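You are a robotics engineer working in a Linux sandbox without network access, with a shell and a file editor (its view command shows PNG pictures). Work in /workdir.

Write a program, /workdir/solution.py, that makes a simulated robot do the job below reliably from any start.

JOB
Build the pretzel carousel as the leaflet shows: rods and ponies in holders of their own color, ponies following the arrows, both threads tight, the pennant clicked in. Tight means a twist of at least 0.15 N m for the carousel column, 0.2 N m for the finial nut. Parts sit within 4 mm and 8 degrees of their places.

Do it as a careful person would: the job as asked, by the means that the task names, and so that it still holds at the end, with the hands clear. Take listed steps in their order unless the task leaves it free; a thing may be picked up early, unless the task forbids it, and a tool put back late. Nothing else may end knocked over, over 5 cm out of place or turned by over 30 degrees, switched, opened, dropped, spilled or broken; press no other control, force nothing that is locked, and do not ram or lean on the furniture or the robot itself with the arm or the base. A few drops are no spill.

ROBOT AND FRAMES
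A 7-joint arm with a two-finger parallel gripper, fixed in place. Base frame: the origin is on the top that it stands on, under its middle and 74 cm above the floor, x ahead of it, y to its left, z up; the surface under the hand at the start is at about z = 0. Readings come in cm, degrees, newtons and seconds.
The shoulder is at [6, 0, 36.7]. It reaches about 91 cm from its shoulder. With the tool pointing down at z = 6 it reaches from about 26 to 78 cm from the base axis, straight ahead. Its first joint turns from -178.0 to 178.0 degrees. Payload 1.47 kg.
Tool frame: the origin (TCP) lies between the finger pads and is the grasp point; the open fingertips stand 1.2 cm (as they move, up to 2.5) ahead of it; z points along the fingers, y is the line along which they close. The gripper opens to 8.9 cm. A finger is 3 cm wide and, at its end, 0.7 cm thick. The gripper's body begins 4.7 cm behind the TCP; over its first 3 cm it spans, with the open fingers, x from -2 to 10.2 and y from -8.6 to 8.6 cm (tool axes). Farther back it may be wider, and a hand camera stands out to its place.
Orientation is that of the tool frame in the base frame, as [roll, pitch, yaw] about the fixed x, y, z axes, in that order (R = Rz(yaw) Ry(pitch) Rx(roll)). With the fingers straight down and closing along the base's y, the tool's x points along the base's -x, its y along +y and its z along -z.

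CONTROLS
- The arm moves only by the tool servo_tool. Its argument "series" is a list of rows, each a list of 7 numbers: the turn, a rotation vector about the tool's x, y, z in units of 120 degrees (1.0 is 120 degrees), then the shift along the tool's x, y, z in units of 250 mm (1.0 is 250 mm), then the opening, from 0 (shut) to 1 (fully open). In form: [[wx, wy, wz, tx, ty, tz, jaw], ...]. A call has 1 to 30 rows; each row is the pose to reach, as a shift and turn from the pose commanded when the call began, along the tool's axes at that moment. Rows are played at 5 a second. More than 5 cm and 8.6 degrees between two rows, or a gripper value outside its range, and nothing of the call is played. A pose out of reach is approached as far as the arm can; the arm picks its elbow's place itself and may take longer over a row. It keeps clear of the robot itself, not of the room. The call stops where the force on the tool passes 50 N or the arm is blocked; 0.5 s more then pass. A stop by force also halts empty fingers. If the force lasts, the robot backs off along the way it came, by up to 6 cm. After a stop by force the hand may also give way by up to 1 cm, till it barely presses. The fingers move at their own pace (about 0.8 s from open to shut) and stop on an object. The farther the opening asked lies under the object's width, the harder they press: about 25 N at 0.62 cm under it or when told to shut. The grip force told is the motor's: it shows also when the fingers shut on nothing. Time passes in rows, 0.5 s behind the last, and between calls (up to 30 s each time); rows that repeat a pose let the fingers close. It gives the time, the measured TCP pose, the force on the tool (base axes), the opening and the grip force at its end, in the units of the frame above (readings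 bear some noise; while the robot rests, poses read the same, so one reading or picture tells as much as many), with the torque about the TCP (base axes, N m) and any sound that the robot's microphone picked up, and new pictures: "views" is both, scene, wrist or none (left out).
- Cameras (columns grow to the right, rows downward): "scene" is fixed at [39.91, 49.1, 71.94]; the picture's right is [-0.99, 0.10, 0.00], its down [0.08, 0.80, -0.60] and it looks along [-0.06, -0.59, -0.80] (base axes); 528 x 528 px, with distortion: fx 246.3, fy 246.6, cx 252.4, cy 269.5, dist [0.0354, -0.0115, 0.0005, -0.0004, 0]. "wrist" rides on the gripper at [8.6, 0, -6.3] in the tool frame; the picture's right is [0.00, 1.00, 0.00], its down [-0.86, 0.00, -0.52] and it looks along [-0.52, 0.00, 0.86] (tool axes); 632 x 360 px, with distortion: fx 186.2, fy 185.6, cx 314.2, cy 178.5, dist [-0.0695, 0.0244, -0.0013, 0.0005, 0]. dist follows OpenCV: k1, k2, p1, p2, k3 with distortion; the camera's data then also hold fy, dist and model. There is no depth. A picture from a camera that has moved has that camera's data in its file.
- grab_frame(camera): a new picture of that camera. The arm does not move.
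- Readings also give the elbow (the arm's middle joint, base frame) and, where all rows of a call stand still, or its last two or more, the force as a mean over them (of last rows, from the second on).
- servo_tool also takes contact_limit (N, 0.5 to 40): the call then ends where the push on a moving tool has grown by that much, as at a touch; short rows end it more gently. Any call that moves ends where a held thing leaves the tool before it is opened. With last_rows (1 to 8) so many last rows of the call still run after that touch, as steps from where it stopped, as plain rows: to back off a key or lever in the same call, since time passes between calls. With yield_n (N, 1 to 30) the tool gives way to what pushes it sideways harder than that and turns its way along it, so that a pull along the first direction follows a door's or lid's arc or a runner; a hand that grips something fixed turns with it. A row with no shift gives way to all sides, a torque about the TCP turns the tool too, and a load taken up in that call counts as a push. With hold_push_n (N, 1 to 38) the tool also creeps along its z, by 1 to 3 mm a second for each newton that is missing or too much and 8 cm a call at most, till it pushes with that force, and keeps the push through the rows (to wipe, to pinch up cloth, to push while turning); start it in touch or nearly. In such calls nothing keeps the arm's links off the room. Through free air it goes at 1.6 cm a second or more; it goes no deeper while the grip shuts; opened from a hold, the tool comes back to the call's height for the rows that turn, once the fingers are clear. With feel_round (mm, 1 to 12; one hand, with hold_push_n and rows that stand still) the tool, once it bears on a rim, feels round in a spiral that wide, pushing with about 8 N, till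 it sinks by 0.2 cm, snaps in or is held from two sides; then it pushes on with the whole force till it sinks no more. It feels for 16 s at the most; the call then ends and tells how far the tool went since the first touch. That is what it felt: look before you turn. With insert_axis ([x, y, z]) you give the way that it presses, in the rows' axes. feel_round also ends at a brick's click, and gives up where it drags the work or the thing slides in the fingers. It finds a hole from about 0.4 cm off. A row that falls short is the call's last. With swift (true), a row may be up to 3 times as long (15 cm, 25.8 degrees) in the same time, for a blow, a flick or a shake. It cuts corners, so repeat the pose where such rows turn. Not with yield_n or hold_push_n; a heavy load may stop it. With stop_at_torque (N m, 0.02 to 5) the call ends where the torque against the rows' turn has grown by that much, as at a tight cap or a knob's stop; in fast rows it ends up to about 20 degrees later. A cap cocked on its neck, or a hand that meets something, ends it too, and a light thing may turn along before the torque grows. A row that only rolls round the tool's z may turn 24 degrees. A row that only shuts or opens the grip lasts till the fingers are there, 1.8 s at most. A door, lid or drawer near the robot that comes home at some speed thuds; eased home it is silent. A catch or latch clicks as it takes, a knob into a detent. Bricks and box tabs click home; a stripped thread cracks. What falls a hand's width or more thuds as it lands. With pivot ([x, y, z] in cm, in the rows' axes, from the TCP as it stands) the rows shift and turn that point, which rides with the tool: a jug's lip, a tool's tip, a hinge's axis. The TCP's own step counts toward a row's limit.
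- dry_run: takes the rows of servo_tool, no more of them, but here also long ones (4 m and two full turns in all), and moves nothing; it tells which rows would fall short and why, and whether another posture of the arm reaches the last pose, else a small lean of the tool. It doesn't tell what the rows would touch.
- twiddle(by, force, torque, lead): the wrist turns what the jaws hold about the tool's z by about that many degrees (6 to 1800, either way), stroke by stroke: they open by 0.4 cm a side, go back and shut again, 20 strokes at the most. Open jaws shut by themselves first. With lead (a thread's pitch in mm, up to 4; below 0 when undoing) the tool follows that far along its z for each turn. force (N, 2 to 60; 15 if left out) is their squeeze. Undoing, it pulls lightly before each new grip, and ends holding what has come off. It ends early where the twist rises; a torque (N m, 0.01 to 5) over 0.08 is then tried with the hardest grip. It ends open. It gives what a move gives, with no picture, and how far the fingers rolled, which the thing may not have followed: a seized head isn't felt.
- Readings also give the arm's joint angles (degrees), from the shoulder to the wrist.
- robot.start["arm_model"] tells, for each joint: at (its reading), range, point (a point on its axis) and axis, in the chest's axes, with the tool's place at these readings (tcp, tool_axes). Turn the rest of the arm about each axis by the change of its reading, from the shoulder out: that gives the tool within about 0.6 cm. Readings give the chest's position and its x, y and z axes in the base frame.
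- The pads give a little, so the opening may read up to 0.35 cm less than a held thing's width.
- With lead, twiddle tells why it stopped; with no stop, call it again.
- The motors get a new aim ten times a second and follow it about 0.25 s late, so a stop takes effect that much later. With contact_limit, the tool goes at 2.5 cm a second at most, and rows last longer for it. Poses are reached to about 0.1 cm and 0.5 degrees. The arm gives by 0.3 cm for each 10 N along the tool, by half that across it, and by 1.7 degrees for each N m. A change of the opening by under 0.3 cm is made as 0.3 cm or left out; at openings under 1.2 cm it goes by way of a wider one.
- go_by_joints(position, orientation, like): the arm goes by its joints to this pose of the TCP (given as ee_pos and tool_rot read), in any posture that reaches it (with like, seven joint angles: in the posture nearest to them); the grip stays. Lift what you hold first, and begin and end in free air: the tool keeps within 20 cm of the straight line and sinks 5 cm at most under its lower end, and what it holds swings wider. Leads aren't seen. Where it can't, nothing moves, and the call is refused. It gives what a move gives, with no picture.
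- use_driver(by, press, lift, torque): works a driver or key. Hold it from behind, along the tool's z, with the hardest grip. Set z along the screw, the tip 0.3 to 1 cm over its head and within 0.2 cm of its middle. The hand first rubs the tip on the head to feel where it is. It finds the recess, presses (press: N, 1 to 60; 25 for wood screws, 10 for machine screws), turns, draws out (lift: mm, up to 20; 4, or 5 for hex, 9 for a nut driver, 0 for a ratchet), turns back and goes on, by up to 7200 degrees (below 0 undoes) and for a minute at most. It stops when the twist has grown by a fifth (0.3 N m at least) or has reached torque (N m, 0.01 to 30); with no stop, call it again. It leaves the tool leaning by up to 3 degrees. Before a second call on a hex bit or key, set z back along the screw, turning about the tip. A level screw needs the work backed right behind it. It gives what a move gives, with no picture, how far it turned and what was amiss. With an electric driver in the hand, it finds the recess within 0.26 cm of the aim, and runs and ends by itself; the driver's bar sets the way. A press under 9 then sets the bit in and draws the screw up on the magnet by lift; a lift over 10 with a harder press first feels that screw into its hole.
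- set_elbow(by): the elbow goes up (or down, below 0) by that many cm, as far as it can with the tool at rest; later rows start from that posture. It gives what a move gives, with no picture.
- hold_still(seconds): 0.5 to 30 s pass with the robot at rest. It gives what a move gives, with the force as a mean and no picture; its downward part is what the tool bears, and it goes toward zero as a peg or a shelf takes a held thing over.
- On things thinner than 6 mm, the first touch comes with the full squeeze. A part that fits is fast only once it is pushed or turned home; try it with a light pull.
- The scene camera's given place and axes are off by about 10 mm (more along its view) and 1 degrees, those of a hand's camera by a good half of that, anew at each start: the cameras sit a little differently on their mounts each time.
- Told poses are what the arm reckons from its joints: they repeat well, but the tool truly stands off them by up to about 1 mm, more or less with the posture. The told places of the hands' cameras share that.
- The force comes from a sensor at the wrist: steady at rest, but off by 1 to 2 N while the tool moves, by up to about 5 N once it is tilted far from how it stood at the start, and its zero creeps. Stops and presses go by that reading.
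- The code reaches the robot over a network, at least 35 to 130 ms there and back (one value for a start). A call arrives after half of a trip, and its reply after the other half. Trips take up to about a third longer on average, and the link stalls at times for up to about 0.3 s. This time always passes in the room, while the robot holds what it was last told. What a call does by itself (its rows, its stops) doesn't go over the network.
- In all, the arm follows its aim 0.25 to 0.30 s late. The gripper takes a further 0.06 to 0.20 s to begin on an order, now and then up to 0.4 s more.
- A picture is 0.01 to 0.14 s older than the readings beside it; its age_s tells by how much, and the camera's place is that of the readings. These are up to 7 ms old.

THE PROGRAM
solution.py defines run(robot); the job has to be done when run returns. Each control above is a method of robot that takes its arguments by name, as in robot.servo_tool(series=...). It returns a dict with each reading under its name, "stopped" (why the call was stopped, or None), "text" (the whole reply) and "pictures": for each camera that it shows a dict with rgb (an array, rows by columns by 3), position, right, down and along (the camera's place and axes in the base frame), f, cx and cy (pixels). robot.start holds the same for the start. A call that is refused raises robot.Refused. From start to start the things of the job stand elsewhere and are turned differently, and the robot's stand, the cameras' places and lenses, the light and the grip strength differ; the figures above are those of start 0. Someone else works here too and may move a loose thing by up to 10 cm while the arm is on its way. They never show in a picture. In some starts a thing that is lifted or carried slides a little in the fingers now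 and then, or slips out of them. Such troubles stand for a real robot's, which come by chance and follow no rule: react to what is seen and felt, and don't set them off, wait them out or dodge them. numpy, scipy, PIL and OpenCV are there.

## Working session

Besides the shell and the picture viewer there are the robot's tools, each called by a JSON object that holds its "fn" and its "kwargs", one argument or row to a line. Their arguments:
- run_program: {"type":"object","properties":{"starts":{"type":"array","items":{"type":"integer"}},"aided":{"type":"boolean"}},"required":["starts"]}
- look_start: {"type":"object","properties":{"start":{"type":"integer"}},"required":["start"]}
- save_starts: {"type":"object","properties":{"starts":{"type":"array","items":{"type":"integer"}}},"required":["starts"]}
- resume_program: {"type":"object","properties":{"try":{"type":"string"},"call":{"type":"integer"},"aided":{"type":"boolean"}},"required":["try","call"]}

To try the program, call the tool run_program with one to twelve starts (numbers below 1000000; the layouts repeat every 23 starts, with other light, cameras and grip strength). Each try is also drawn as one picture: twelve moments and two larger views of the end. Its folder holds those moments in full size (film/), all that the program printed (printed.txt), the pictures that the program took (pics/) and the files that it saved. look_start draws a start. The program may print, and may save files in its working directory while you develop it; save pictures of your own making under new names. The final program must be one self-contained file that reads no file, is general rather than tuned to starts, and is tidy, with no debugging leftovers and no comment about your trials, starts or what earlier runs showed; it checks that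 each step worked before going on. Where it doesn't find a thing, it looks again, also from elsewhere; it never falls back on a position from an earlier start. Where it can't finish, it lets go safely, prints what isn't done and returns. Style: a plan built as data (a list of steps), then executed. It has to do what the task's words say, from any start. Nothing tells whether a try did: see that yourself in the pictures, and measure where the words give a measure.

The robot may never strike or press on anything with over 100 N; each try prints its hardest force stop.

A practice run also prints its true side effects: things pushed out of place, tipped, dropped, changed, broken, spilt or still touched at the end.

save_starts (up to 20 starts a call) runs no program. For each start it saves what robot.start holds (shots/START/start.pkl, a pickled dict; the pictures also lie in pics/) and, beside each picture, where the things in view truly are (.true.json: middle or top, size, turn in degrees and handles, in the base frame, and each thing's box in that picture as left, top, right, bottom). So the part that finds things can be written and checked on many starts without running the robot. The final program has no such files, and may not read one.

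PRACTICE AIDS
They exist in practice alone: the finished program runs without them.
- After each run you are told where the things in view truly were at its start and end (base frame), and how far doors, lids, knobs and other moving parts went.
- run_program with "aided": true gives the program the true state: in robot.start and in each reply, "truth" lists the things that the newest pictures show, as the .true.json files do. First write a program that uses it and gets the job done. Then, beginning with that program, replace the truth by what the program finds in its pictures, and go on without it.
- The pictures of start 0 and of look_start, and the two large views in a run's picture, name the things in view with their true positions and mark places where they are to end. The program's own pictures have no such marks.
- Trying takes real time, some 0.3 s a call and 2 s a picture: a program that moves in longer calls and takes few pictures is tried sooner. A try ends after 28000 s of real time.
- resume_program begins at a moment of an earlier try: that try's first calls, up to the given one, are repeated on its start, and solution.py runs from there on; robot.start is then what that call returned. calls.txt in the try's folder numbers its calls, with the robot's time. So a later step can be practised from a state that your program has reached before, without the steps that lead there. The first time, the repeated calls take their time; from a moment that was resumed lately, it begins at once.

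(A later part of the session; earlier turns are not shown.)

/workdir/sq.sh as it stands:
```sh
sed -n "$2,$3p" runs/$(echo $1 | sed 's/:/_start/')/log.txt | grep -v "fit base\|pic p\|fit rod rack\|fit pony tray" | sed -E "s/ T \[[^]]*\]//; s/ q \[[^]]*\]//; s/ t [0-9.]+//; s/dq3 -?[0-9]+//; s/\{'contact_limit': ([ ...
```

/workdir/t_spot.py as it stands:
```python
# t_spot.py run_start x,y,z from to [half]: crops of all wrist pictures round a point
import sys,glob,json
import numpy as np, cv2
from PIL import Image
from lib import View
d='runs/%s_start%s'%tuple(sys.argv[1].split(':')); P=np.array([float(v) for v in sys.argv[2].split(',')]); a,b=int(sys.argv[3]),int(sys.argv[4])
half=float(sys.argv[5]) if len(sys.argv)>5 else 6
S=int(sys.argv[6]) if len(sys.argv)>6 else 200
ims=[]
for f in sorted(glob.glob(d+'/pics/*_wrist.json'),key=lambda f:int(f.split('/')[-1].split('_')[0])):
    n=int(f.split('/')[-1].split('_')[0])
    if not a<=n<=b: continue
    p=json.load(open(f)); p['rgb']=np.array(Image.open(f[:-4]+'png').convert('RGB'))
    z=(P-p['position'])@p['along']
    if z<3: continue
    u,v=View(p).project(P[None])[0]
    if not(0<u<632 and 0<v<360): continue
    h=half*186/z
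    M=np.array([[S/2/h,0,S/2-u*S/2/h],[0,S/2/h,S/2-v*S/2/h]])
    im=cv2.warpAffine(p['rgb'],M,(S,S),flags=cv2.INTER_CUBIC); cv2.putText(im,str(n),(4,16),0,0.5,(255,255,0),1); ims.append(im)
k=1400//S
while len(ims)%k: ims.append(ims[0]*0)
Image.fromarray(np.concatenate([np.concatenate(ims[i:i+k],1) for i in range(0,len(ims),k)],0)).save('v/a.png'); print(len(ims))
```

```bash
cd /workdir && sh sq.sh 059:1039 48 66; echo; sh sq.sh 059:2317 1405 1462 | tail -14; echo; sh sq.sh 059:2317 830 912 | tail -14; echo; sh sq.sh 059:1042 1560 1660 | tail -42
```

```text
 fit column n138 m0.96 [-0.13 0.07 0. ] [ 0. -0. 0.1] | err [-0.04 -0.07] z0 1.5/-0.9 tilt 93
33 c7.0 n5 d11.90 [74.77,-18.46,6.61] [179.8,15.1,-105.9] F [-0.3,0.1,0.3] w 3.37
 fit column n144 m0.85 [0.01 0.13 0.04] [-0. 0. -0.] | err [-0.03 0.07] z0 1.5/-0.9 tilt 93
35 c7.0 n2 d2.50 [74.78,-18.41,4.11] [179.8,15.1,-105.9] F [-0.2,-0.2,0.5] w 3.37
36 c4.0 n4 d1.00 [74.76,-18.34,2.99] [179.8,15.1,-105.9] F [-0.4,0.1,0.2] w 3.37
37 n1 d0.00 [74.81,-18.39,3.16] [179.8,15.1,-105.9] F [-0.6,0.1,2.4] w 2.2
38 n2 d1.00 [74.77,-18.39,4.09] [-179.9,14.9,-105.8] F [-0.1,0.2,-0.1] w 2.2
39 n14 d14.40 [74.87,-18.61,18.47] [180.0,14.9,-105.9] F [-0.3,0.0,-0.3] w 2.2
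40 go_by dq 1 [59.55,-8.34,33.54] [152.9,-27.5,-108.3] F [-0.5,-0.3,-0.2] w 2.2
41 go_by dq 0 [47.36,-7.66,21.42] [179.5,-78.2,-135.5] F [-0.1,-0.4,-0.7] w 2.2
43 c7.0 n5 d11.87 [47.44,-7.62,11.13] [179.2,-78.2,-135.3] F [-0.5,-0.3,1.1] w 1.57
 ['stopped in row 4: TOUCH']
## screw on the column: something is in the way [146s]
44 n1 d0.00 [47.44,-7.62,11.12] [179.1,-78.2,-135.2] F [0.0,-0.4,0.0] w 3.37
45 n10 d10.33 [47.28,-7.72,21.44] [179.7,-77.9,-135.7] F [-0.1,-0.3,-0.1] w 3.37
46 go_by dq 0 [42.86,-11.33,31.87] [160.2,-31.5,-128.8] F [-0.4,-0.3,0.3] w 3.37
47 go_by dq 1 [41.3,-12.86,25.08] [-180.0,-0.2,-140.0] F [-0.3,0.0,-0.3] w 3.37

578 c7.0 n2 d1.90 [19.43,-14.63,7.17] [-179.8,22.0,-50.4] F [-0.8,-1.1,0.9] w 6.47
579 c4.0 n5 d1.60 [19.42,-14.7,5.52] [-179.8,22.0,-50.4] F [-0.9,-1.1,0.8] w 6.47
580 n1 d0.00 [19.41,-14.69,5.53] [-179.8,22.0,-50.4] F [-1.1,-1.1,1.3] w 5.28
581 n3 d1.60 [19.42,-14.65,7.12] [-179.8,22.0,-50.4] F [-1.0,-1.0,0.8] w 5.28
582 n2 d0.00 [19.42,-14.65,7.11] [-179.8,22.0,-50.4] F [-1.0,-0.9,0.6] w 5.28
583 n13 d13.20 [19.43,-14.72,20.36] [-179.7,22.0,-50.3] F [-1.1,-1.0,0.8] w 5.28
584 go_by dq 5 [20.47,-29.49,20.33] [179.8,21.9,-50.5] F [-1.1,-1.0,0.9] w 5.28
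 fit blue pony HELD n76 m0.67 [0. 0.06 0.03] [ 0.9 -0.1 -0. ] | err [-0.16 0.05] z0 15.8/15.7 tilt 1 dyaw -0.4
586 c7.0 n5 d11.29 [20.42,-29.38,15.9] [-179.7,22.0,-50.3] F [-1.0,-0.9,0.8] w 4.75
 ['stopped in row 2: the held thing left the tool']
## seat the blue pony: something is in the way [1518s]
587 n1 d0.00 [20.42,-29.38,15.89] [-179.7,21.9,-50.3] F [-1.1,-1.1,0.8] w 6.47
588 n5 d4.43 [20.49,-29.51,20.35] [-179.7,21.9,-50.3] F [-1.1,-1.0,0.8] w 6.47
589 go_by dq 1 [14.64,-17.21,20.64] [138.4,16.3,-133.3] F [-1.0,-1.2,0.8] w 6.47

417 n3 d1.60 [23.44,-19.04,7.0] [179.9,15.0,-52.1] F [-0.3,-1.4,0.8] w 5.28
418 n2 d0.00 [23.44,-19.04,6.99] [179.9,15.0,-52.1] F [-0.4,-1.4,0.9] w 5.28
419 n13 d13.20 [23.52,-19.19,20.26] [179.9,15.0,-52.1] F [-0.3,-1.4,0.8] w 5.28
420 go_by dq 9 [20.67,-29.33,20.22] [-180.0,15.1,-50.8] F [-0.4,-1.1,0.9] w 5.28
 fit yellow pony HELD n76 m0.66 [0. 0.07 0.07] [ 2.1 -0.1 -0. ] | err [-0.14 0.08] z0 15.9/15.7 tilt 3 dyaw -0.8
422 c7.0 n5 d11.31 [20.42,-29.24,8.97] [-177.9,14.8,-50.8] F [-0.4,-1.4,1.0] w 5.28
 fit yellow pony HELD n76 m0.74 [0. 0.04 0.01] [ 0.3 -0.1 -0. ] | err [-0.18 0.07] z0 4.6/4.5 tilt 1 dyaw -1.3
424 c7.0 n2 d1.90 [20.44,-29.24,7.02] [-177.4,14.8,-50.2] F [-0.4,-1.5,1.0] w 4.85
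 ['stopped in row 2: the held thing left the tool']
425 c3.0 n27 d2.59 [20.44,-29.28,4.47] [-177.4,14.8,-50.2] F [-0.4,-1.3,1.0] w 4.85
## seat the yellow pony: nothing bears the yellow pony [1202s]
426 n1 d0.00 [20.44,-29.28,4.47] [-177.4,14.8,-50.2] F [-0.3,-1.3,1.1] w 6.44
427 n4 d2.60 [20.44,-29.25,7.01] [-177.4,14.8,-50.2] F [-0.3,-1.5,1.1] w 6.44
428 n13 d13.21 [20.65,-29.23,20.25] [-177.4,14.8,-50.2] F [-0.2,-1.5,1.1] w 6.44

463 go_by dq 0 [34.63,-49.07,17.69] [-179.9,0.0,39.8] F [0.4,0.1,0.1] w 5.28
 locate base 3 conv 0.54 tilt 0 | at [16.7,-34.4,2.1] err [-0.11 0.09 0.01] tilt 0
465 go_by dq 3 [29.06,-47.49,13.31] [180.0,-14.9,-139.9] F [0.0,-0.2,0.1] w 5.28
467 go_by dq 1 [19.41,-49.47,18.95] [-179.1,-1.2,-79.4] F [0.4,0.1,0.1] w 5.28
468 go_by dq 63 [15.9,-50.2,16.56] [-179.9,-6.4,-55.0] F [-0.7,0.3,-2.1] w 4.86
 ['heard: thud','stopped: the held thing left the tool']
## seat the purple pony: the arm was stopped on its way: the held thing left the tool; the commanded pose is now the measured one [1189s]
## done: make room round the base [1189s]
469 go_by dq 2 [20.33,-45.18,22.93] [-176.9,11.4,-52.4] F [0.1,0.2,-0.3] w 4.86
470 go_by dq 4 [21.44,-40.53,20.04] [177.2,30.0,-53.9] F [0.4,0.7,0.0] w 4.86
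## seat the purple pony: the purple pony is not where it was [1192s]
471 n1 d0.00 [21.44,-40.53,20.04] [177.2,30.0,-53.9] F [0.2,0.4,0.2] w 6.46
472 n2 d0.00 [21.45,-40.53,20.04] [177.2,30.0,-53.9] F [0.1,0.2,0.3] w 6.46
473 go_by dq 4 [18.81,-40.74,28.48] [167.1,7.6,-117.2] F [0.4,0.5,0.4] w 6.46
474 go_by dq 10 [15.54,-40.25,24.83] [180.0,0.2,-179.9] F [0.4,0.2,0.2] w 6.46
476 go_by dq 2 [22.44,-46.06,24.82] [179.8,0.0,-80.0] F [0.3,0.4,0.2] w 6.46
478 go_by dq 2 [25.89,-36.5,24.85] [179.8,0.2,40.1] F [0.3,0.0,0.0] w 6.46
 locate purple pony 3 conv 0.75 tilt 90 | at [13.1,-47.2,0.4] err [-0.07 0.09 -0. ] tilt 90
480 n1 d0.00 [25.88,-36.52,24.84] [179.8,0.2,39.9] F [0.2,0.1,0.1] w 5.47
481 go_by dq 2 [14.3,-49.12,17.93] [-179.9,0.1,-76.4] F [0.4,0.0,0.4] w 5.47
 fit purple pony n86 m0.76 [-0.02 0.01 -0.02] [-0. -0. -0.1] | err [-0.09 0.11] z0 0.4/0.0 tilt 90 dyaw 0.5
483 c7.0 n5 d11.90 [14.29,-49.07,6.07] [180.0,0.1,-76.3] F [0.2,0.2,0.0] w 5.47
 fit purple pony n82 m0.73 [-0.06 -0.04 0.06] [ 0. 0. -0.] | err [-0.15 0.07] z0 0.5/0.0 tilt 90 dyaw 0.5
485 c7.0 n2 d2.50 [14.29,-49.12,3.53] [180.0,0.1,-76.3] F [0.4,0.1,0.3] w 5.47
486 c4.0 n4 d1.00 [14.3,-49.16,2.57] [180.0,0.0,-76.3] F [0.3,0.2,0.5] w 5.47
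487 n1 d0.00 [14.29,-49.15,2.57] [180.0,0.0,-76.3] F [0.2,0.3,0.7] w 4.32
488 n2 d1.00 [14.22,-49.1,3.52] [180.0,0.1,-76.3] F [0.2,0.3,-0.2] w 4.32
489 n14 d14.40 [14.34,-49.09,14.78] [-179.9,0.0,-76.4] F [0.0,0.4,-0.1] w 3.81
 ['stopped in row 11: the held thing left the tool']
## seat the purple pony: the purple pony is not where it was [1232s]
490 n1 d0.00 [14.32,-49.08,14.78] [-179.9,0.0,-76.3] F [0.2,0.1,-0.2] w 5.5
491 go_by dq 7 [7.21,-44.9,18.35] [180.0,0.2,159.9] F [0.5,-0.1,0.0] w 5.5
493 go_by dq 2 [13.77,-52.69,18.32] [180.0,0.0,-79.9] F [0.2,-0.1,-0.3] w 5.5
495 go_by dq 0 [13.59,-46.23,19.22] [-179.9,-15.0,40.0] F [0.2,0.6,-0.2] w 5.5
 locate purple pony 3 conv 0.78 tilt 90 | at [15.2,-56.7,0.4] err [-0.06 0.11 -0. ] tilt 90
497 n1 d0.00 [13.57,-46.24,19.24] [-179.8,-15.0,39.9] F [0.3,-0.2,-0.1] w 6.53
498 go_by dq 1 [14.7,-56.68,17.84] [-179.9,4.9,4.3] F [0.3,0.3,-0.1] w 6.53
 fit purple pony n89 m0.84 [ 0.04 -0.07 0.03] [ 0. 0. -0.6] | err [-0.02 0.07] z0 0.4/0.0 tilt 90 dyaw 0.6
500 c7.0 n5 d11.90 [14.73,-56.74,6.0] [-179.9,4.9,3.3] F [0.2,-0.4,0.5] w 6.53
 fit purple pony n88 m0.73 [-0.05 -0.07 0.05] [ 0. 0. -0.3] | err [-0.08 0.01] z0 0.4/0.0 tilt 90 dyaw 0.2
502 c7.0 n2 d2.50 [14.68,-56.73,3.45] [-179.9,4.9,3.4] F [0.5,0.3,0.5] w 6.53
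503 c4.0 n4 d1.00 [14.7,-56.75,2.53] [-179.9,4.9,3.4] F [0.1,-0.1,0.3] w 6.53
```

```bash
cd /workdir && cp lib.py solution.py && rm -rf src_060 && cp -r src src_060 && python3 -c "import ast;ast.parse(open('solution.py').read())"
```

```text
(no output)
```

{"fn": "run_program", "kwargs": {
  "starts": [1047,1048,1049,1050,1051,1052,1053,1054,1055,1056,1057,1058]
}}

```text
start 1047: the program ran to its end; ended at 1415 s after 627 calls; force stops 0; side effects: none; picture: runs/060_start1047/film.png
truly, at the start (base frame, cm): carousel base middle [33.4, 10.8, 2.1], turned -53.0 degrees; rod guide middle [19.8, 24.4, 1.0], turned 48.0 degrees; pink pretzel rod middle [38.3, -6.2, 7.4], turned 131.0 degrees; white pretzel rod middle [47.0, 1.2, 7.4], turned 131.0 degrees; pink pretzel rod middle [41.2, -3.7, 7.4], turned 131.0 degrees; white pretzel rod middle [49.9, 3.7, 7.4], turned 131.0 degrees; pink pretzel rod middle [44.1, -1.3, 7.4], turned 131.0 degrees; white pretzel rod middle [52.7, 6.2, 7.4], turned 131.0 degrees; blue pony middle [43.0, -17.3, 4.0], turned -78.0 degrees; yellow pony middle [48.8, -16.1, 4.0], turned -78.0 degrees; purple pony middle [54.7, -14.8, 4.0], turned -78.0 degrees; blue pony middle [44.7, -25.7, 4.0], turned -78.0 degrees; yellow pony middle [50.6, -24.5, 4.0], turned -78.0 degrees; purple pony middle [56.5, -23.3, 4.0], turned -78.0 degrees; striped canopy middle [8.3, 51.0, 2.9], turned 44.0 degrees; carousel column middle [22.7, 2.7, 1.1], turned 164.0 degrees
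truly, at the end (base frame, cm): carousel base middle [38.3, 11.4, 2.1], turned -53.0 degrees; blue pony middle [33.9, 17.3, 5.6], turned -143.0 degrees; yellow pony middle [30.9, 10.5, 5.6], turned -83.0 degrees; purple pony middle [41.2, 18.2, 5.6], turned 157.0 degrees; striped canopy middle [38.4, 11.4, 15.9], turned 79.0 degrees; finial nut middle [38.3, 11.4, 20.2], turned -139.0 degrees; pennant middle [37.3, 12.7, 22.7], turned 129.0 degrees; peg block middle [13.1, 15.2, 1.2], turned -45.0 degrees; rod holder middle [43.9, -1.4, 1.5], turned -49.0 degrees; leaflet middle [52.1, 27.8, 13.3], turned -44.0 degrees
done: make room round the base
screw on the column: something is in the way
done: screw on the column
done: seat the rod guide
done: seat the white rod
done: seat the white rod
done: seat the white rod
done: seat the pink rod
done: seat the pink rod
done: seat the pink rod
done: seat the yellow pony
done: seat the blue pony
done: seat the blue pony
done: seat the yellow pony
done: seat the purple pony
done: seat the purple pony
done: look over the base
done: seat the canopy
done: screw on the finial nut
click in the pennant: things don't stand as planned
click in the pennant: the pennant doesn't go in
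done: make room round the base
done: look over the base
done: click in the pennant
done: look over the base

start 1048: the program ran to its end; ended at 1412 s after 641 calls; force stops 0; side effects: none; picture: runs/060_start1048/film.png
truly, at the start (base frame, cm): carousel base middle [40.3, 28.1, 2.1], turned 101.0 degrees; rod guide middle [19.8, 29.6, 1.0], turned 22.0 degrees; pink pretzel rod middle [57.2, 11.8, 7.4], turned 179.0 degrees; white pretzel rod middle [57.4, 23.2, 7.4], turned 179.0 degrees; pink pretzel rod middle [57.3, 15.6, 7.4], turned 179.0 degrees; white pretzel rod middle [57.5, 27.0, 7.4], turned 179.0 degrees; pink pretzel rod middle [57.4, 19.4, 7.4], turned 179.0 degrees; white pretzel rod middle [57.6, 30.8, 7.4], turned 179.0 degrees; blue pony middle [68.9, 19.0, 4.0], turned -10.0 degrees; yellow pony middle [69.8, 24.9, 4.0], turned -10.0 degrees; purple pony middle [70.8, 30.8, 4.0], turned -10.0 degrees; blue pony middle [77.3, 17.6, 4.0], turned -10.0 degrees; yellow pony middle [78.3, 23.5, 4.0], turned -10.0 degrees; purple pony middle [79.3, 29.4, 4.0], turned -10.0 degrees; striped canopy middle [-2.2, 30.9, 2.9], turned -43.0 degrees; carousel column middle [44.3, 6.4, 1.1], turned -133.0 degrees
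truly, at the end (base frame, cm): carousel base middle [40.3, 28.1, 2.1], turned 101.0 degrees; blue pony middle [39.0, 35.4, 5.6], turned -169.0 degrees; yellow pony middle [33.3, 30.6, 5.6], turned -110.0 degrees; purple pony middle [45.9, 33.0, 5.6], turned 131.0 degrees; purple pony middle [34.6, 23.3, 5.6], turned -49.0 degrees; striped canopy middle [40.3, 28.1, 15.9], turned -20.0 degrees; finial nut middle [40.3, 28.1, 20.2], turned -123.0 degrees; pennant middle [41.5, 29.2, 22.7], turned 42.0 degrees; leaflet middle [37.6, 50.9, 13.3], turned -1.0 degrees; peg block middle [23.5, 15.0, 1.2], turned 0.0 degrees
done: make room round the base
done: screw on the column
done: seat the rod guide
done: seat the pink rod
done: seat the pink rod
done: seat the pink rod
done: seat the white rod
done: seat the white rod
done: seat the white rod
done: seat the blue pony
done: seat the yellow pony
done: seat the purple pony
seat the blue pony: the blue pony is not where it was
done: seat the blue pony
done: seat the yellow pony
seat the purple pony: the arm was stopped on its way: the held thing left the tool; the commanded pose is now the measured one
done: seat the purple pony
done: look over the base
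done: seat the canopy
done: screw on the finial nut
done: click in the pennant
done: look over the base

start 1049: the program ran to its end; ended at 1432 s after 631 calls; force stops 0; side effects: none; picture: runs/060_start1049/film.png
truly, at the start (base frame, cm): carousel base middle [33.9, 14.7, 2.1], turned -55.0 degrees; rod guide middle [59.8, 13.3, 1.0], turned 23.0 degrees; pink pretzel rod middle [23.1, 1.3, 7.4], turned 48.0 degrees; white pretzel rod middle [31.6, -6.3, 7.4], turned 48.0 degrees; pink pretzel rod middle [25.9, -1.2, 7.4], turned 48.0 degrees; white pretzel rod middle [34.4, -8.9, 7.4], turned 48.0 degrees; pink pretzel rod middle [28.7, -3.8, 7.4], turned 48.0 degrees; white pretzel rod middle [37.2, -11.4, 7.4], turned 48.0 degrees; blue pony middle [22.2, -16.5, 4.0], turned -141.0 degrees; yellow pony middle [25.9, -21.2, 4.0], turned -141.0 degrees; purple pony middle [29.7, -25.9, 4.0], turned -141.0 degrees; blue pony middle [15.5, -21.9, 4.0], turned -141.0 degrees; yellow pony middle [19.2, -26.6, 4.0], turned -141.0 degrees; purple pony middle [23.0, -31.2, 4.0], turned -141.0 degrees; striped canopy middle [82.4, 23.8, 2.9], turned -158.0 degrees; carousel column middle [51.9, 2.8, 1.1], turned 155.0 degrees
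truly, at the end (base frame, cm): carousel base middle [33.9, 14.7, 2.1], turned -55.0 degrees; blue pony middle [29.6, 20.7, 5.6], turned -145.0 degrees; yellow pony middle [26.5, 14.0, 5.6], turned -85.0 degrees; purple pony middle [37.1, 21.4, 5.6], turned 155.0 degrees; striped canopy middle [33.9, 14.6, 15.9], turned -107.0 degrees; finial nut middle [33.9, 14.7, 20.2], turned 180.0 degrees; pennant middle [34.2, 16.3, 22.7], turned 81.0 degrees; rod holder middle [28.6, -3.6, 1.5], turned -132.0 degrees; peg block middle [50.6, 22.3, 1.2], turned -135.0 degrees
done: make room round the base
done: screw on the column
done: seat the rod guide
done: seat the white rod
done: seat the white rod
done: seat the white rod
done: seat the pink rod
done: seat the pink rod
done: seat the pink rod
done: seat the purple pony
done: seat the purple pony
done: seat the yellow pony
done: seat the yellow pony
done: seat the blue pony
done: seat the blue pony
done: look over the base
done: seat the canopy
done: screw on the finial nut
click in the pennant: something is in the way
done: click in the pennant
done: look over the base

start 1050: the program ran to its end; ended at 1373 s after 623 calls; force stops 0; side effects: none; picture: runs/060_start1050/film.png
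truly, at the start (base frame, cm): carousel base middle [31.8, 7.0, 2.1], turned 39.0 degrees; rod guide middle [44.8, -6.4, 1.0], turned 47.0 degrees; pink pretzel rod middle [23.1, -9.3, 7.4], turned 36.0 degrees; white pretzel rod middle [29.9, -18.5, 7.4], turned 36.0 degrees; pink pretzel rod middle [25.4, -12.3, 7.4], turned 36.0 degrees; white pretzel rod middle [32.1, -21.5, 7.4], turned 36.0 degrees; pink pretzel rod middle [27.6, -15.4, 7.4], turned 36.0 degrees; white pretzel rod middle [34.4, -24.6, 7.4], turned 36.0 degrees; blue pony middle [8.8, -19.4, 4.0], turned -125.0 degrees; yellow pony middle [13.7, -22.9, 4.0], turned -125.0 degrees; purple pony middle [18.6, -26.3, 4.0], turned -125.0 degrees; blue pony middle [3.9, -26.4, 4.0], turned -125.0 degrees; yellow pony middle [8.8, -29.9, 4.0], turned -125.0 degrees; purple pony middle [13.7, -33.3, 4.0], turned -125.0 degrees; striped canopy middle [72.0, 21.8, 2.9], turned 71.0 degrees; carousel column middle [55.9, 12.2, 1.1], turned 179.0 degrees
truly, at the end (base frame, cm): carousel base middle [33.3, 25.2, 2.1], turned 40.0 degrees; pink pretzel rod middle [35.8, 22.1, 8.8], turned 10.0 degrees; white pretzel rod middle [31.9, 21.4, 8.8], turned -5.0 degrees; pink pretzel rod middle [29.3, 24.5, 8.8], turned -140.0 degrees; yellow pony middle [34.6, 17.9, 5.6], turned 10.0 degrees; purple pony middle [40.2, 22.6, 5.6], turned 70.0 degrees; blue pony middle [27.6, 20.5, 5.6], turned -51.0 degrees; purple pony middle [26.3, 27.8, 5.6], turned -111.0 degrees; striped canopy middle [33.3, 25.2, 15.9], turned 110.0 degrees; carousel column middle [33.3, 25.2, 11.2], turned 20.0 degrees; finial nut middle [33.3, 25.2, 20.2], turned 84.0 degrees; pennant middle [33.0, 26.8, 22.7], turned 99.0 degrees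; peg block middle [45.1, 15.9, 1.2], turned -135.0 degrees
done: make room round the base
done: screw on the column
done: seat the rod guide
done: seat the white rod
done: seat the white rod
done: seat the white rod
done: seat the pink rod
done: seat the pink rod
done: seat the pink rod
done: seat the purple pony
done: seat the yellow pony
done: seat the purple pony
done: seat the blue pony
done: seat the yellow pony
done: seat the blue pony
done: look over the base
done: seat the canopy
done: screw on the finial nut
done: click in the pennant
done: look over the base

start 1051: the program ran to its end; ended at 1437 s after 635 calls; force stops 0; side effects: none; picture: runs/060_start1051/film.png
truly, at the start (base frame, cm): carousel base middle [26.6, 14.1, 2.1], turned -86.0 degrees; rod guide middle [32.8, 35.0, 1.0], turned -95.0 degrees; pink pretzel rod middle [23.3, -4.3, 7.4], turned 94.0 degrees; white pretzel rod middle [34.6, -3.5, 7.4], turned 94.0 degrees; pink pretzel rod middle [27.0, -4.1, 7.4], turned 94.0 degrees; white pretzel rod middle [38.4, -3.2, 7.4], turned 94.0 degrees; pink pretzel rod middle [30.8, -3.8, 7.4], turned 94.0 degrees; white pretzel rod middle [42.2, -2.9, 7.4], turned 94.0 degrees; blue pony middle [17.9, -18.0, 4.0], turned -73.0 degrees; yellow pony middle [23.7, -16.3, 4.0], turned -73.0 degrees; purple pony middle [29.4, -14.6, 4.0], turned -73.0 degrees; blue pony middle [20.4, -26.3, 4.0], turned -73.0 degrees; yellow pony middle [26.1, -24.6, 4.0], turned -73.0 degrees; purple pony middle [31.9, -22.9, 4.0], turned -73.0 degrees; striped canopy middle [38.3, 55.5, 2.9], turned 123.0 degrees; carousel column middle [7.1, 43.8, 1.1], turned 89.0 degrees
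truly, at the end (base frame, cm): carousel base middle [33.0, 16.2, 2.1], turned -86.0 degrees; purple pony middle [39.2, 20.3, 5.6], turned 124.0 degrees; blue pony middle [32.5, 23.6, 5.6], turned -176.0 degrees; yellow pony middle [26.3, 19.5, 5.6], turned -117.0 degrees; purple pony middle [26.8, 12.1, 5.6], turned -57.0 degrees; striped canopy middle [33.0, 16.2, 15.9], turned 104.0 degrees; finial nut middle [33.0, 16.2, 20.2], turned -119.0 degrees; pennant middle [32.2, 17.6, 22.7], turned 121.0 degrees; peg block middle [20.0, 31.5, 1.2], turned -90.0 degrees; rod holder middle [30.6, -3.8, 1.5], turned -86.0 degrees; leaflet middle [56.0, 13.3, 13.3], turned -91.0 degrees
done: make room round the base
done: screw on the column
done: seat the rod guide
done: seat the white rod
done: seat the white rod
done: seat the white rod
done: seat the pink rod
done: seat the pink rod
done: seat the pink rod
done: seat the purple pony
done: seat the yellow pony
done: seat the blue pony
done: seat the purple pony
seat the yellow pony: the arm was stopped on its way: the held thing left the tool; the commanded pose is now the measured one
done: seat the yellow pony
done: seat the blue pony
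done: look over the base
done: seat the canopy
done: screw on the finial nut
done: click in the pennant
done: look over the base

start 1052: the program ran to its end; ended at 1672 s after 766 calls; force stops 0; side effects: none; picture: runs/060_start1052/film.png
truly, at the start (base frame, cm): carousel base middle [27.3, 21.7, 2.1], turned 123.0 degrees; rod guide middle [56.0, 11.1, 1.0], turned -145.0 degrees; pink pretzel rod middle [26.7, -3.4, 7.4], turned 42.0 degrees; white pretzel rod middle [34.2, -11.9, 7.4], turned 42.0 degrees; pink pretzel rod middle [29.2, -6.2, 7.4], turned 42.0 degrees; white pretzel rod middle [36.8, -14.8, 7.4], turned 42.0 degrees; pink pretzel rod middle [31.7, -9.1, 7.4], turned 42.0 degrees; white pretzel rod middle [39.3, -17.6, 7.4], turned 42.0 degrees; blue pony middle [19.7, -14.3, 4.0], turned -141.0 degrees; yellow pony middle [23.5, -19.0, 4.0], turned -141.0 degrees; purple pony middle [27.3, -23.6, 4.0], turned -141.0 degrees; blue pony middle [13.1, -19.8, 4.0], turned -141.0 degrees; yellow pony middle [16.9, -24.4, 4.0], turned -141.0 degrees; purple pony middle [20.7, -29.1, 4.0], turned -141.0 degrees; striped canopy middle [68.8, 36.5, 2.9], turned -36.0 degrees; carousel column middle [78.2, 20.6, 1.1], turned -130.0 degrees
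truly, at the end (base frame, cm): carousel base middle [37.4, 14.2, 2.1], turned 123.0 degrees; white pretzel rod middle [41.0, 12.3, 8.8], turned 93.0 degrees; pink pretzel rod middle [37.5, 10.1, 8.8], turned 33.0 degrees; white pretzel rod middle [34.0, 12.0, 8.8], turned 78.0 degrees; blue pony middle [41.3, 8.0, 5.6], turned 33.0 degrees; yellow pony middle [44.8, 14.4, 5.6], turned 93.0 degrees; purple pony middle [34.0, 7.7, 5.6], turned -28.0 degrees; blue pony middle [33.5, 20.5, 5.6], turned -148.0 degrees; yellow pony middle [30.1, 13.9, 5.6], turned -88.0 degrees; striped canopy middle [37.4, 14.1, 15.9], turned -36.0 degrees; carousel column middle [37.4, 14.2, 11.2], turned -100.0 degrees; finial nut middle [37.4, 14.2, 20.2], turned -101.0 degrees; pennant middle [38.2, 15.6, 22.7], turned 62.0 degrees; rod holder middle [31.6, -8.9, 1.5], turned -138.0 degrees; peg block middle [50.6, 22.3, 1.2], turned -135.0 degrees
make room round the base: the base is not where it was
done: make room round the base
done: screw on the column
done: seat the rod guide
done: seat the white rod
done: seat the white rod
done: seat the white rod
done: seat the pink rod
done: seat the pink rod
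done: seat the pink rod
done: seat the purple pony
done: seat the purple pony
done: seat the yellow pony
done: seat the yellow pony
done: seat the blue pony
done: seat the blue pony
done: look over the base
done: seat the canopy
done: screw on the finial nut
done: click in the pennant
done: look over the base

start 1053: the program ran to its end; ended at 48 s after 34 calls; force stops 0; side effects: none; picture: runs/060_start1053/film.png
truly, at the start (base frame, cm): carousel base middle [37.8, -2.5, 2.1], turned -135.0 degrees; rod guide middle [53.1, 8.2, 1.0], turned -153.0 degrees; pink pretzel rod middle [22.0, -6.1, 7.4], turned 49.0 degrees; white pretzel rod middle [30.6, -13.5, 7.4], turned 49.0 degrees; pink pretzel rod middle [24.9, -8.6, 7.4], turned 49.0 degrees; white pretzel rod middle [33.5, -16.0, 7.4], turned 49.0 degrees; pink pretzel rod middle [27.8, -11.0, 7.4], turned 49.0 degrees; white pretzel rod middle [36.4, -18.5, 7.4], turned 49.0 degrees; blue pony middle [17.9, -18.9, 4.0], turned -156.0 degrees; yellow pony middle [20.3, -24.4, 4.0], turned -156.0 degrees; purple pony middle [22.7, -29.9, 4.0], turned -156.0 degrees; blue pony middle [10.0, -22.3, 4.0], turned -156.0 degrees; yellow pony middle [12.4, -27.8, 4.0], turned -156.0 degrees; purple pony middle [14.8, -33.3, 4.0], turned -156.0 degrees; striped canopy middle [72.3, 21.2, 2.9], turned -14.0 degrees; carousel column middle [22.2, 5.1, 1.1], turned -152.0 degrees
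truly, at the end (base frame, cm): carousel base middle [37.8, -2.5, 2.1], turned -135.0 degrees; rod guide middle [53.1, 8.2, 1.0], turned -153.0 degrees; pink pretzel rod middle [22.0, -6.1, 7.4], turned 49.0 degrees; white pretzel rod middle [30.6, -13.5, 7.4], turned 49.0 degrees; pink pretzel rod middle [24.9, -8.6, 7.4], turned 49.0 degrees; white pretzel rod middle [33.5, -16.0, 7.4], turned 49.0 degrees; pink pretzel rod middle [27.8, -11.0, 7.4], turned 49.0 degrees; white pretzel rod middle [36.4, -18.5, 7.4], turned 49.0 degrees; blue pony middle [17.9, -18.9, 4.0], turned -156.0 degrees; yellow pony middle [20.3, -24.4, 4.0], turned -156.0 degrees; purple pony middle [22.7, -29.9, 4.0], turned -156.0 degrees; blue pony middle [10.0, -22.3, 4.0], turned -156.0 degrees; yellow pony middle [12.4, -27.8, 4.0], turned -156.0 degrees; purple pony middle [14.8, -33.3, 4.0], turned -156.0 degrees; striped canopy middle [72.3, 21.2, 2.9], turned -14.0 degrees; carousel column middle [22.2, 5.1, 1.1], turned -152.0 degrees
given up: Trouble('not found: pony tray')
not done: the whole job

start 1054: the program ran to its end; ended at 1213 s after 548 calls; force stops 0; side effects: none; picture: runs/060_start1054/film.png
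truly, at the start (base frame, cm): carousel base middle [32.3, 36.0, 2.1], turned -86.0 degrees; rod guide middle [34.8, 56.5, 1.0], turned -165.0 degrees; pink pretzel rod middle [20.9, 21.8, 7.4], turned 87.0 degrees; white pretzel rod middle [32.3, 21.2, 7.4], turned 87.0 degrees; pink pretzel rod middle [24.7, 21.6, 7.4], turned 87.0 degrees; white pretzel rod middle [36.1, 21.0, 7.4], turned 87.0 degrees; pink pretzel rod middle [28.5, 21.4, 7.4], turned 87.0 degrees; white pretzel rod middle [39.9, 20.8, 7.4], turned 87.0 degrees; blue pony middle [28.3, 1.9, 4.0], turned -54.0 degrees; yellow pony middle [33.1, 5.4, 4.0], turned -54.0 degrees; purple pony middle [37.9, 9.0, 4.0], turned -54.0 degrees; blue pony middle [33.3, -5.1, 4.0], turned -54.0 degrees; yellow pony middle [38.2, -1.5, 4.0], turned -54.0 degrees; purple pony middle [43.0, 2.0, 4.0], turned -54.0 degrees; striped canopy middle [33.3, 77.6, 2.9], turned 54.0 degrees; carousel column middle [14.8, 33.2, 1.1], turned 4.0 degrees
truly, at the end (base frame, cm): carousel base middle [32.3, 36.0, 2.1], turned -86.0 degrees; white pretzel rod middle [30.5, 32.3, 8.8], turned 49.0 degrees; pink pretzel rod middle [28.3, 35.7, 8.8], turned -146.0 degrees; blue pony middle [32.8, 28.6, 5.6], turned 3.0 degrees; yellow pony middle [25.7, 39.3, 5.6], turned -116.0 degrees; purple pony middle [26.1, 31.9, 5.6], turned -56.0 degrees; striped canopy middle [32.3, 36.0, 15.9], turned 58.0 degrees; finial nut middle [32.3, 36.0, 20.2], turned 160.0 degrees; pennant middle [32.6, 37.6, 22.7], turned 80.0 degrees; rod holder middle [28.4, 21.4, 1.5], turned -93.0 degrees; peg block middle [20.0, 51.5, 1.2], turned -90.0 degrees; leaflet middle [55.5, 38.5, 13.3], turned -93.0 degrees; pony board middle [35.9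, 1.7, 1.1], turned -53.0 degrees
done: make room round the base
done: screw on the column
done: seat the rod guide
done: seat the white rod
done: seat the white rod
done: seat the white rod
done: seat the pink rod
done: seat the pink rod
done: seat the pink rod
done: seat the purple pony
done: seat the purple pony
done: seat the yellow pony
done: seat the blue pony
done: seat the yellow pony
done: seat the blue pony
done: look over the base
done: seat the canopy
done: screw on the finial nut
done: click in the pennant
done: look over the base

start 1055: the program ran to its end; ended at 1195 s after 521 calls; force stops 0; side effects: none; picture: runs/060_start1055/film.png
truly, at the start (base frame, cm): carousel base middle [33.9, -3.4, 2.1], turned -51.0 degrees; rod guide middle [28.2, 22.6, 1.0], turned 37.0 degrees; pink pretzel rod middle [44.8, -15.6, 7.4], turned 129.0 degrees; white pretzel rod middle [53.6, -8.4, 7.4], turned 129.0 degrees; pink pretzel rod middle [47.7, -13.2, 7.4], turned 129.0 degrees; white pretzel rod middle [56.5, -6.0, 7.4], turned 129.0 degrees; pink pretzel rod middle [50.7, -10.8, 7.4], turned 129.0 degrees; white pretzel rod middle [59.5, -3.6, 7.4], turned 129.0 degrees; blue pony middle [54.7, -28.8, 4.0], turned -24.0 degrees; yellow pony middle [57.1, -23.3, 4.0], turned -24.0 degrees; purple pony middle [59.5, -17.8, 4.0], turned -24.0 degrees; blue pony middle [62.5, -32.3, 4.0], turned -24.0 degrees; yellow pony middle [65.0, -26.8, 4.0], turned -24.0 degrees; purple pony middle [67.4, -21.3, 4.0], turned -24.0 degrees; striped canopy middle [6.9, 33.8, 2.9], turned 96.0 degrees; carousel column middle [46.8, 7.8, 1.1], turned -58.0 degrees
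truly, at the end (base frame, cm): carousel base middle [33.9, -3.4, 2.1], turned -51.0 degrees; blue pony middle [38.6, -9.2, 5.6], turned 39.0 degrees; yellow pony middle [26.6, -4.6, 5.6], turned -81.0 degrees; purple pony middle [31.2, -10.4, 5.6], turned -21.0 degrees; blue pony middle [29.3, 2.3, 5.6], turned -141.0 degrees; purple pony middle [36.5, 3.5, 5.6], turned 159.0 degrees; striped canopy middle [33.8, -3.4, 15.9], turned -87.0 degrees; finial nut middle [33.9, -3.4, 20.2], turned -103.0 degrees; pennant middle [32.6, -4.5, 22.7], turned -140.0 degrees; peg block middle [20.2, 8.1, 1.2], turned -45.0 degrees; leaflet middle [57.9, 19.7, 13.3], turned -49.0 degrees; rod holder middle [50.5, -10.9, 1.5], turned -51.0 degrees
done: make room round the base
done: screw on the column
done: seat the rod guide
done: seat the pink rod
done: seat the pink rod
done: seat the pink rod
done: seat the white rod
done: seat the white rod
done: seat the white rod
done: seat the yellow pony
done: seat the purple pony
done: seat the blue pony
done: seat the yellow pony
done: seat the purple pony
done: seat the blue pony
done: look over the base
done: seat the canopy
done: screw on the finial nut
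done: click in the pennant
done: look over the base

start 1056: the program ran to its end; ended at 1341 s after 604 calls; force stops 0; side effects: none; picture: runs/060_start1056/film.png
truly, at the start (base frame, cm): carousel base middle [47.1, 1.3, 2.1], turned -136.0 degrees; rod guide middle [63.4, 14.5, 1.0], turned -121.0 degrees; pink pretzel rod middle [25.7, 0.3, 7.4], turned 40.0 degrees; white pretzel rod middle [33.1, -8.4, 7.4], turned 40.0 degrees; pink pretzel rod middle [28.2, -2.6, 7.4], turned 40.0 degrees; white pretzel rod middle [35.5, -11.3, 7.4], turned 40.0 degrees; pink pretzel rod middle [30.6, -5.5, 7.4], turned 40.0 degrees; white pretzel rod middle [38.0, -14.2, 7.4], turned 40.0 degrees; blue pony middle [16.3, -15.8, 4.0], turned -113.0 degrees; yellow pony middle [21.8, -18.2, 4.0], turned -113.0 degrees; purple pony middle [27.3, -20.6, 4.0], turned -113.0 degrees; blue pony middle [12.9, -23.7, 4.0], turned -113.0 degrees; yellow pony middle [18.4, -26.1, 4.0], turned -113.0 degrees; purple pony middle [23.9, -28.5, 4.0], turned -113.0 degrees; striped canopy middle [73.7, 31.1, 2.9], turned 48.0 degrees; carousel column middle [41.9, 27.0, 1.1], turned 32.0 degrees
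truly, at the end (base frame, cm): carousel base middle [47.0, 1.2, 2.1], turned -136.0 degrees; white pretzel rod middle [49.8, -1.7, 8.8], turned 75.0 degrees; pink pretzel rod middle [45.9, -2.6, 8.8], turned -46.0 degrees; blue pony middle [41.8, -3.9, 5.6], turned -46.0 degrees; yellow pony middle [48.9, -6.0, 5.6], turned 14.0 degrees; purple pony middle [54.1, -0.9, 5.6], turned 74.0 degrees; yellow pony middle [45.2, 8.4, 5.6], turned -166.0 degrees; purple pony middle [39.9, 3.3, 5.6], turned -106.0 degrees; striped canopy middle [47.0, 1.2, 15.9], turned 28.0 degrees; finial nut middle [47.0, 1.2, 20.2], turned 83.0 degrees; pennant middle [48.2, 2.4, 22.7], turned 45.0 degrees; rod holder middle [30.5, -5.3, 1.5], turned -140.0 degrees; peg block middle [50.6, 22.3, 1.2], turned -135.0 degrees; leaflet middle [64.3, -14.8, 13.3], turned -135.0 degrees
done: make room round the base
done: screw on the column
done: seat the rod guide
done: seat the white rod
done: seat the white rod
done: seat the white rod
done: seat the pink rod
done: seat the pink rod
done: seat the pink rod
done: seat the purple pony
done: seat the purple pony
done: seat the yellow pony
done: seat the blue pony
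done: seat the yellow pony
done: seat the blue pony
done: look over the base
done: seat the canopy
done: screw on the finial nut
done: click in the pennant
done: look over the base

start 1057: the program ran to its end; ended at 1942 s after 918 calls; force stops 0; side effects: none; picture: runs/060_start1057/film.png
truly, at the start (base frame, cm): carousel base middle [39.5, 8.1, 2.1], turned 51.0 degrees; rod guide middle [64.7, 13.2, 1.0], turned -137.0 degrees; pink pretzel rod middle [25.6, -1.4, 7.4], turned 43.0 degrees; white pretzel rod middle [33.4, -9.8, 7.4], turned 43.0 degrees; pink pretzel rod middle [28.2, -4.2, 7.4], turned 43.0 degrees; white pretzel rod middle [35.9, -12.6, 7.4], turned 43.0 degrees; pink pretzel rod middle [30.8, -7.0, 7.4], turned 43.0 degrees; white pretzel rod middle [38.5, -15.4, 7.4], turned 43.0 degrees; blue pony middle [16.9, -14.5, 4.0], turned -126.0 degrees; yellow pony middle [21.7, -18.0, 4.0], turned -126.0 degrees; purple pony middle [26.6, -21.5, 4.0], turned -126.0 degrees; blue pony middle [11.9, -21.5, 4.0], turned -126.0 degrees; yellow pony middle [16.7, -25.0, 4.0], turned -126.0 degrees; purple pony middle [21.6, -28.5, 4.0], turned -126.0 degrees; striped canopy middle [79.3, 26.1, 2.9], turned -147.0 degrees; carousel column middle [47.1, 28.2, 1.1], turned -6.0 degrees
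truly, at the end (base frame, cm): carousel base middle [39.4, 8.1, 2.1], turned 51.0 degrees; pink pretzel rod middle [42.5, 5.6, 8.8], turned -25.0 degrees; pink pretzel rod middle [35.6, 6.8, 8.8], turned -10.0 degrees; white pretzel rod middle [38.7, 4.2, 8.8], turned 6.0 degrees; blue pony middle [34.7, 2.4, 5.6], turned -39.0 degrees; yellow pony middle [42.0, 1.2, 5.6], turned 20.0 degrees; purple pony middle [46.7, 6.9, 5.6], turned 80.0 degrees; yellow pony middle [36.8, 15.1, 5.6], turned -159.0 degrees; purple pony middle [32.2, 9.3, 5.6], turned -99.0 degrees; striped canopy middle [39.5, 8.2, 15.9], turned -134.0 degrees; carousel column middle [39.4, 8.1, 11.2], turned -132.0 degrees; finial nut middle [39.4, 8.1, 20.2], turned 92.0 degrees; pennant middle [40.5, 9.4, 22.7], turned 49.0 degrees; rod holder middle [30.6, -6.8, 1.5], turned -137.0 degrees; peg block middle [55.3, 22.3, 1.2], turned -128.0 degrees; pony board middle [19.1, -21.8, 1.1], turned -126.0 degrees
done: make room round the base
screw on the column: the arm was stopped on its way: the held thing left the tool; the commanded pose is now the measured one
done: screw on the column
done: seat the rod guide
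done: seat the white rod
done: seat the white rod
done: seat the white rod
done: seat the pink rod
done: seat the pink rod
done: seat the pink rod
seat the purple pony: the purple pony doesn't go in
seat the purple pony: the purple pony doesn't go in
seat the purple pony: something is in the way
done: seat the purple pony
done: seat the purple pony
seat the yellow pony: the arm was stopped on its way: the held thing left the tool; the commanded pose is now the measured one
done: seat the yellow pony
done: seat the yellow pony
done: seat the blue pony
done: seat the blue pony
done: look over the base
done: seat the canopy
done: screw on the finial nut
done: click in the pennant
done: look over the base

start 1058: the program ran to its end; ended at 1313 s after 575 calls; force stops 0; side effects: none; picture: runs/060_start1058/film.png
truly, at the start (base frame, cm): carousel base middle [22.5, -6.1, 2.1], turned 90.0 degrees; rod guide middle [32.3, 11.3, 1.0], turned -90.0 degrees; pink pretzel rod middle [18.5, -21.2, 7.4], turned 89.0 degrees; white pretzel rod middle [29.9, -21.4, 7.4], turned 89.0 degrees; pink pretzel rod middle [22.3, -21.3, 7.4], turned 89.0 degrees; white pretzel rod middle [33.7, -21.5, 7.4], turned 89.0 degrees; pink pretzel rod middle [26.1, -21.3, 7.4], turned 89.0 degrees; white pretzel rod middle [37.5, -21.5, 7.4], turned 89.0 degrees; blue pony middle [18.1, -31.3, 4.0], turned -118.0 degrees; yellow pony middle [23.4, -34.1, 4.0], turned -118.0 degrees; purple pony middle [28.7, -36.9, 4.0], turned -118.0 degrees; blue pony middle [14.0, -38.9, 4.0], turned -118.0 degrees; yellow pony middle [19.3, -41.7, 4.0], turned -118.0 degrees; purple pony middle [24.6, -44.5, 4.0], turned -118.0 degrees; striped canopy middle [48.8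, 32.1, 2.9], turned 166.0 degrees; carousel column middle [13.6, 35.5, 1.1], turned -161.0 degrees
truly, at the end (base frame, cm): carousel base middle [29.1, 28.0, 2.1], turned 110.0 degrees; purple pony middle [24.3, 22.4, 5.6], turned -40.0 degrees; blue pony middle [26.5, 34.9, 5.6], turned -160.0 degrees; yellow pony middle [21.7, 29.3, 5.6], turned -100.0 degrees; purple pony middle [33.8, 33.6, 5.6], turned 140.0 degrees; striped canopy middle [29.0, 27.9, 15.9], turned 170.0 degrees; finial nut middle [29.1, 28.0, 20.2], turned 151.0 degrees; pennant middle [28.5, 29.5, 22.7], turned 111.0 degrees; peg block middle [20.0, 11.5, 1.2], turned -90.0 degrees
done: make room round the base
done: screw on the column
done: seat the rod guide
done: seat the white rod
done: seat the white rod
done: seat the white rod
done: seat the pink rod
done: seat the pink rod
done: seat the pink rod
done: seat the yellow pony
done: seat the purple pony
done: seat the purple pony
done: seat the blue pony
done: seat the yellow pony
done: seat the blue pony
done: look over the base
done: seat the canopy
done: screw on the finial nut
done: click in the pennant
done: look over the base
```

```bash
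cd /workdir && cat src/h_search.py | sed -n 1,140p; grep -n "^TRAY = " -B3 -A12 src/f_shapes.py; python3 t_spot.py 060:1053 16.4,-26.1,2 0 60 16 230
```

```text
# ---------------------------------------------------------------- finding things by their colours

CELL = 0.5
BORDER = 70


def colour_spots(things):
    """The things' coloured points that show from above, in groups of one colour (base frame)."""
    spots = collections.defaultdict(list)
    for thing in things:
        cover = bulk(other for other in things if other is not thing)
        for k, (colour, P) in enumerate(thing.painted(thing.shape.spots + thing.marks)):
            shown = ~cover.hides(thing.T[:3, 3] + 500 * UP, P + 0.3 * UP)
            if shown.any() and not (colour == "green" and thing.host):
                spots[colour, thing.name, k].append(P[shown])
    return [(key[0], np.concatenate(P)) for key, P in spots.items()]


def tones_at(P, views, hiders):
    """The tones of those points that the views show."""
    seen = []
    for view in views:
        uv = view.project(P)
        seen.append(sample(view.tone, uv[view.inside(uv) & ~(hiders + view.hand).hides(view.eye, P, 0.1)]))
    return np.concatenate(seen)


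def agreement(colour, P, views, hiders):
    """Mean likeness of points to a colour; the less the views show of them, the nearer to a half."""
    likeness = likenesses(tones_at(P, views, hiders))[colour]
    return (likeness.sum() + 0.25) / (len(likeness) + 0.5)


def clear_of(hiders, view):
    """A picture that is 1 where the view shows neither the hand nor the hiders."""
    rows, columns = view.rgb.shape[:2]
    rays = view.rays(grid(np.arange(2, columns, 4), np.arange(2, rows, 4))[..., :2])
    ends = view.eye + rays * (view.eye[2] / np.maximum(-rays[:, 2:], 0.2))
    hidden = (view.hand + hiders).hides(view.eye, ends, 0.4).reshape(-1, len(range(2, rows, 4))).T
    return cv2.resize(1 - hidden.astype(np.float32), (columns, rows))


def tumbled_poses(thing, views, others, places):
    """Poses, any way up and at any of the places, that bring the thing's coloured points onto their colours.
    Other things may hide it, and those of its own colour must not be taken for it."""
    alike, rng = bulk(other for other in others if other.colour == thing.colour), np.random.default_rng(0)
    masks = [(clear_of(alike, view), 0.25 * (1 - clear_of(STAND + bulk(others), view))) for view in views]
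    middle = np.concatenate([P for _, P in thing.shape.body]).mean(axis=0)
    groups = [(P - middle, [np.maximum(shown * view.likeness(colour), doubt) for view, (shown, doubt) in zip(views, masks)])
              for (colour, _), (_, P) in zip(thing.painted(thing.shape.body), thing.shape.body)]

    def agreeing(P, pictures):
        pixels = (view.project(P) for view in views)
        seen = [np.where(view.inside(uv), sample(picture, uv), 0.25).mean(axis=-1)
                for view, picture, uv in zip(views, pictures, pixels)]
        return np.log(0.1 + np.array(seen)).mean(axis=0)

    def score(p, turns):
        spread = [p[:, None] + P @ turns.as_matrix().transpose(0, 2, 1) for P, _ in groups]
        return sum(len(P[0]) * (agreeing(P, pictures) + np.minimum(0, P[..., 2].min(axis=1)))
                   for P, (_, pictures) in zip(spread, groups))

    seeds = places[np.argsort(-agreeing(places[:, None], groups[0][1]))[:60]]
    p, turns = rng.choice(seeds, 12000) + rng.normal(0, 0.7, (12000, 3)), Rotation.from_quat(rng.normal(size=(12000, 4)))
    best = np.argsort(-score(p, turns))[:120]
    for scale in (0.5, 0.35, 0.25, 0.15, 0.1):
        best = np.repeat(best, 30)
        jolt = rng.normal(0, scale, (len(best), 6)) * (np.arange(len(best)) % 30 > 0)[:, None]
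        p, turns = p[best] + jolt[:, :3], Rotation.from_rotvec(0.5 * jolt[:, 3:]) * turns[best]
        scores = score(p, turns)
        best = np.arange(0, len(p), 30) + scores.reshape(-1, 30).argmax(axis=1)
    poses, body = [], np.concatenate([P for _, P in thing.shape.body])
    for k in best[np.argsort(-scores[best])]:
        T = frame(p[k], turns[int(k)].as_matrix()) @ frame(-middle)
        if all(np.abs(apply(T, body) - apply(other, body)).max() > 1 for other in poses):
            poses.append(T)
    return poses[:10]


class Chart:
    """What several views show over the table, as layers of colour at any height."""

    def __init__(self, table, views, hiders):
        self.table, self.views = table, views
        self.places = apply(table.T, grid(*(np.arange(-h, h, CELL) for h in table.half)))
        self.layers = {("inside", 0): np.pad(np.ones(self.places.shape[:2], np.float32), BORDER)}
        self.clear = [clear_of(hiders, view) for view in views]

    def layer(self, colour, z):
        if (colour, z) not in self.layers:
            total, weight = 0.02, 0.1
            for view, clear in zip(self.views, self.clear):
                uv = view.project(self.places + z * UP)
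                shown = view.inside(uv) * sample(clear, uv)
                total, weight = total + shown * sample(view.likeness(colour), uv), weight + shown
            self.layers[colour, z] = np.pad((total / weight).astype(np.float32), BORDER, constant_values=0.2)
        return self.layers[colour, z]

    def scores(self, spots, yaw):
        """How well the spots, turned by yaw, fit with their origin at each place on the table."""
        rows, columns = self.places.shape[:2]
        score = 1.0
        for colour, P, floor in spots:
            total = np.zeros((rows, columns), np.float32)
            for (i, j, _), z in zip(np.round(P @ rot("z", yaw).T / CELL).astype(int) + BORDER, np.round(P[:, 2] * 2) / 2):
                total += self.layer(colour, z)[i:i + rows, j:j + columns]
            score = score * (floor + (1.03 - floor) * total / len(P))
        return score ** (1 / len(spots))

    def search(self, thing, rest, taken, near=(0, 0, 0), reach=np.inf):
        """The best (score, pose) for a thing that lies that way off the taken blocks, and any rival turned about."""
        before, thing.local = thing.local, thing.shape.rests[rest].pose
        spots, blocks = [(colour, P, 0.03) for colour, P in colour_spots(thing.family())], thing.blocks()
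        thing.local = before
        around = grid(np.arange(-23, 23, 0.4), np.arange(-23, 23, 0.4)).reshape(-1, 3)
        around = around[np.abs(np.minimum(blocks.nearest(around + 0.4 * UP), blocks.nearest(around + 1.2 * UP)) - 1.2) < 0.2]
        spots.append(("table", around[np.argsort(np.arctan2(around[:, 1], around[:, 0]))][::max(1, len(around) // 28)], 0.28))
        allowed = taken.nearest(self.places.reshape(-1, 3) + 0.8 * UP).reshape(self.places.shape[:2]) > 0.3
        allowed &= np.linalg.norm((self.places - near)[..., :2], axis=-1) < reach
        period = 360 if rest != "upright" or thing.marks or thing.guests else 360 / len(thing.shape.turns)
        count = math.ceil(math.radians(period) * max(np.abs(P[:, :2]).max() for _, P, _ in spots) / 0.8)
        found = []
        for yaw in np.arange(count) * period / count:
            score = self.scores(spots, yaw) * allowed
            k = np.unravel_index(np.argmax(score), score.shape)
            found.append((score[k], flat(*self.places[k][:2], yaw_of(self.table.T) + yaw) @ thing.shape.rests[rest].pose))
        found.sort(key=first, reverse=True)
        rivals = [result for result in found if result[0] > 0.75 * found[0][0] and turn_between(result[1], found[0][1]) > 100]
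        return found[:1] + rivals[:1]


230-
231-STALLS = [flat(x, y, 0, 1.0) for x in (-4.3, 4.3) for y in (-6, 0, 6)]
232-
233:TRAY = Shape(
234-    [Prism(rectangle(7.77, 8.42), 0, 0.9, pitch=0.6, faces=(-1,)), Prism(rectangle(7.77, 8.42), 0.9, 0.9, pitch=0.6)]
235-    + [solid for T in STALLS for solid in (Prism(rectangle(1.34, 0.68), -0.1, 0.91, T), Prism(POCKET, 0.91, 0.91, T, 0.15))],
236-    box(-7.8, 7.8, -8.5, 8.5, 0, 0.95) + sum((box(-1.4, 1.4, -0.72, 0.72, 0, 0.95, T) for T in STALLS), Blocks()),
237-    [("wood", [(x, y, 1) for x in (-7, -3.5, 0, 3.5, 7) for y in (-7.7, -3, 3, 7.7)])],
238-    turns=(0, 180))
239-
240-PEG_BLOCK = Shape(
241-    [Prism(rectangle(3.2, 3.2), 0, 1.2, faces=(1, -1))],
242-    box(-3.2, 3.2, -3.2, 3.2, 0, 1.2) + cylinder(0.4, 1.2, 2.4),
243-    [("wood", [(x, y, 1.2) for x in (-2.4, 0, 2.4) for y in (-2.4, 0, 2.4) if x or y])],
244-    turns=range(0, 360, 90))
245-
18
```

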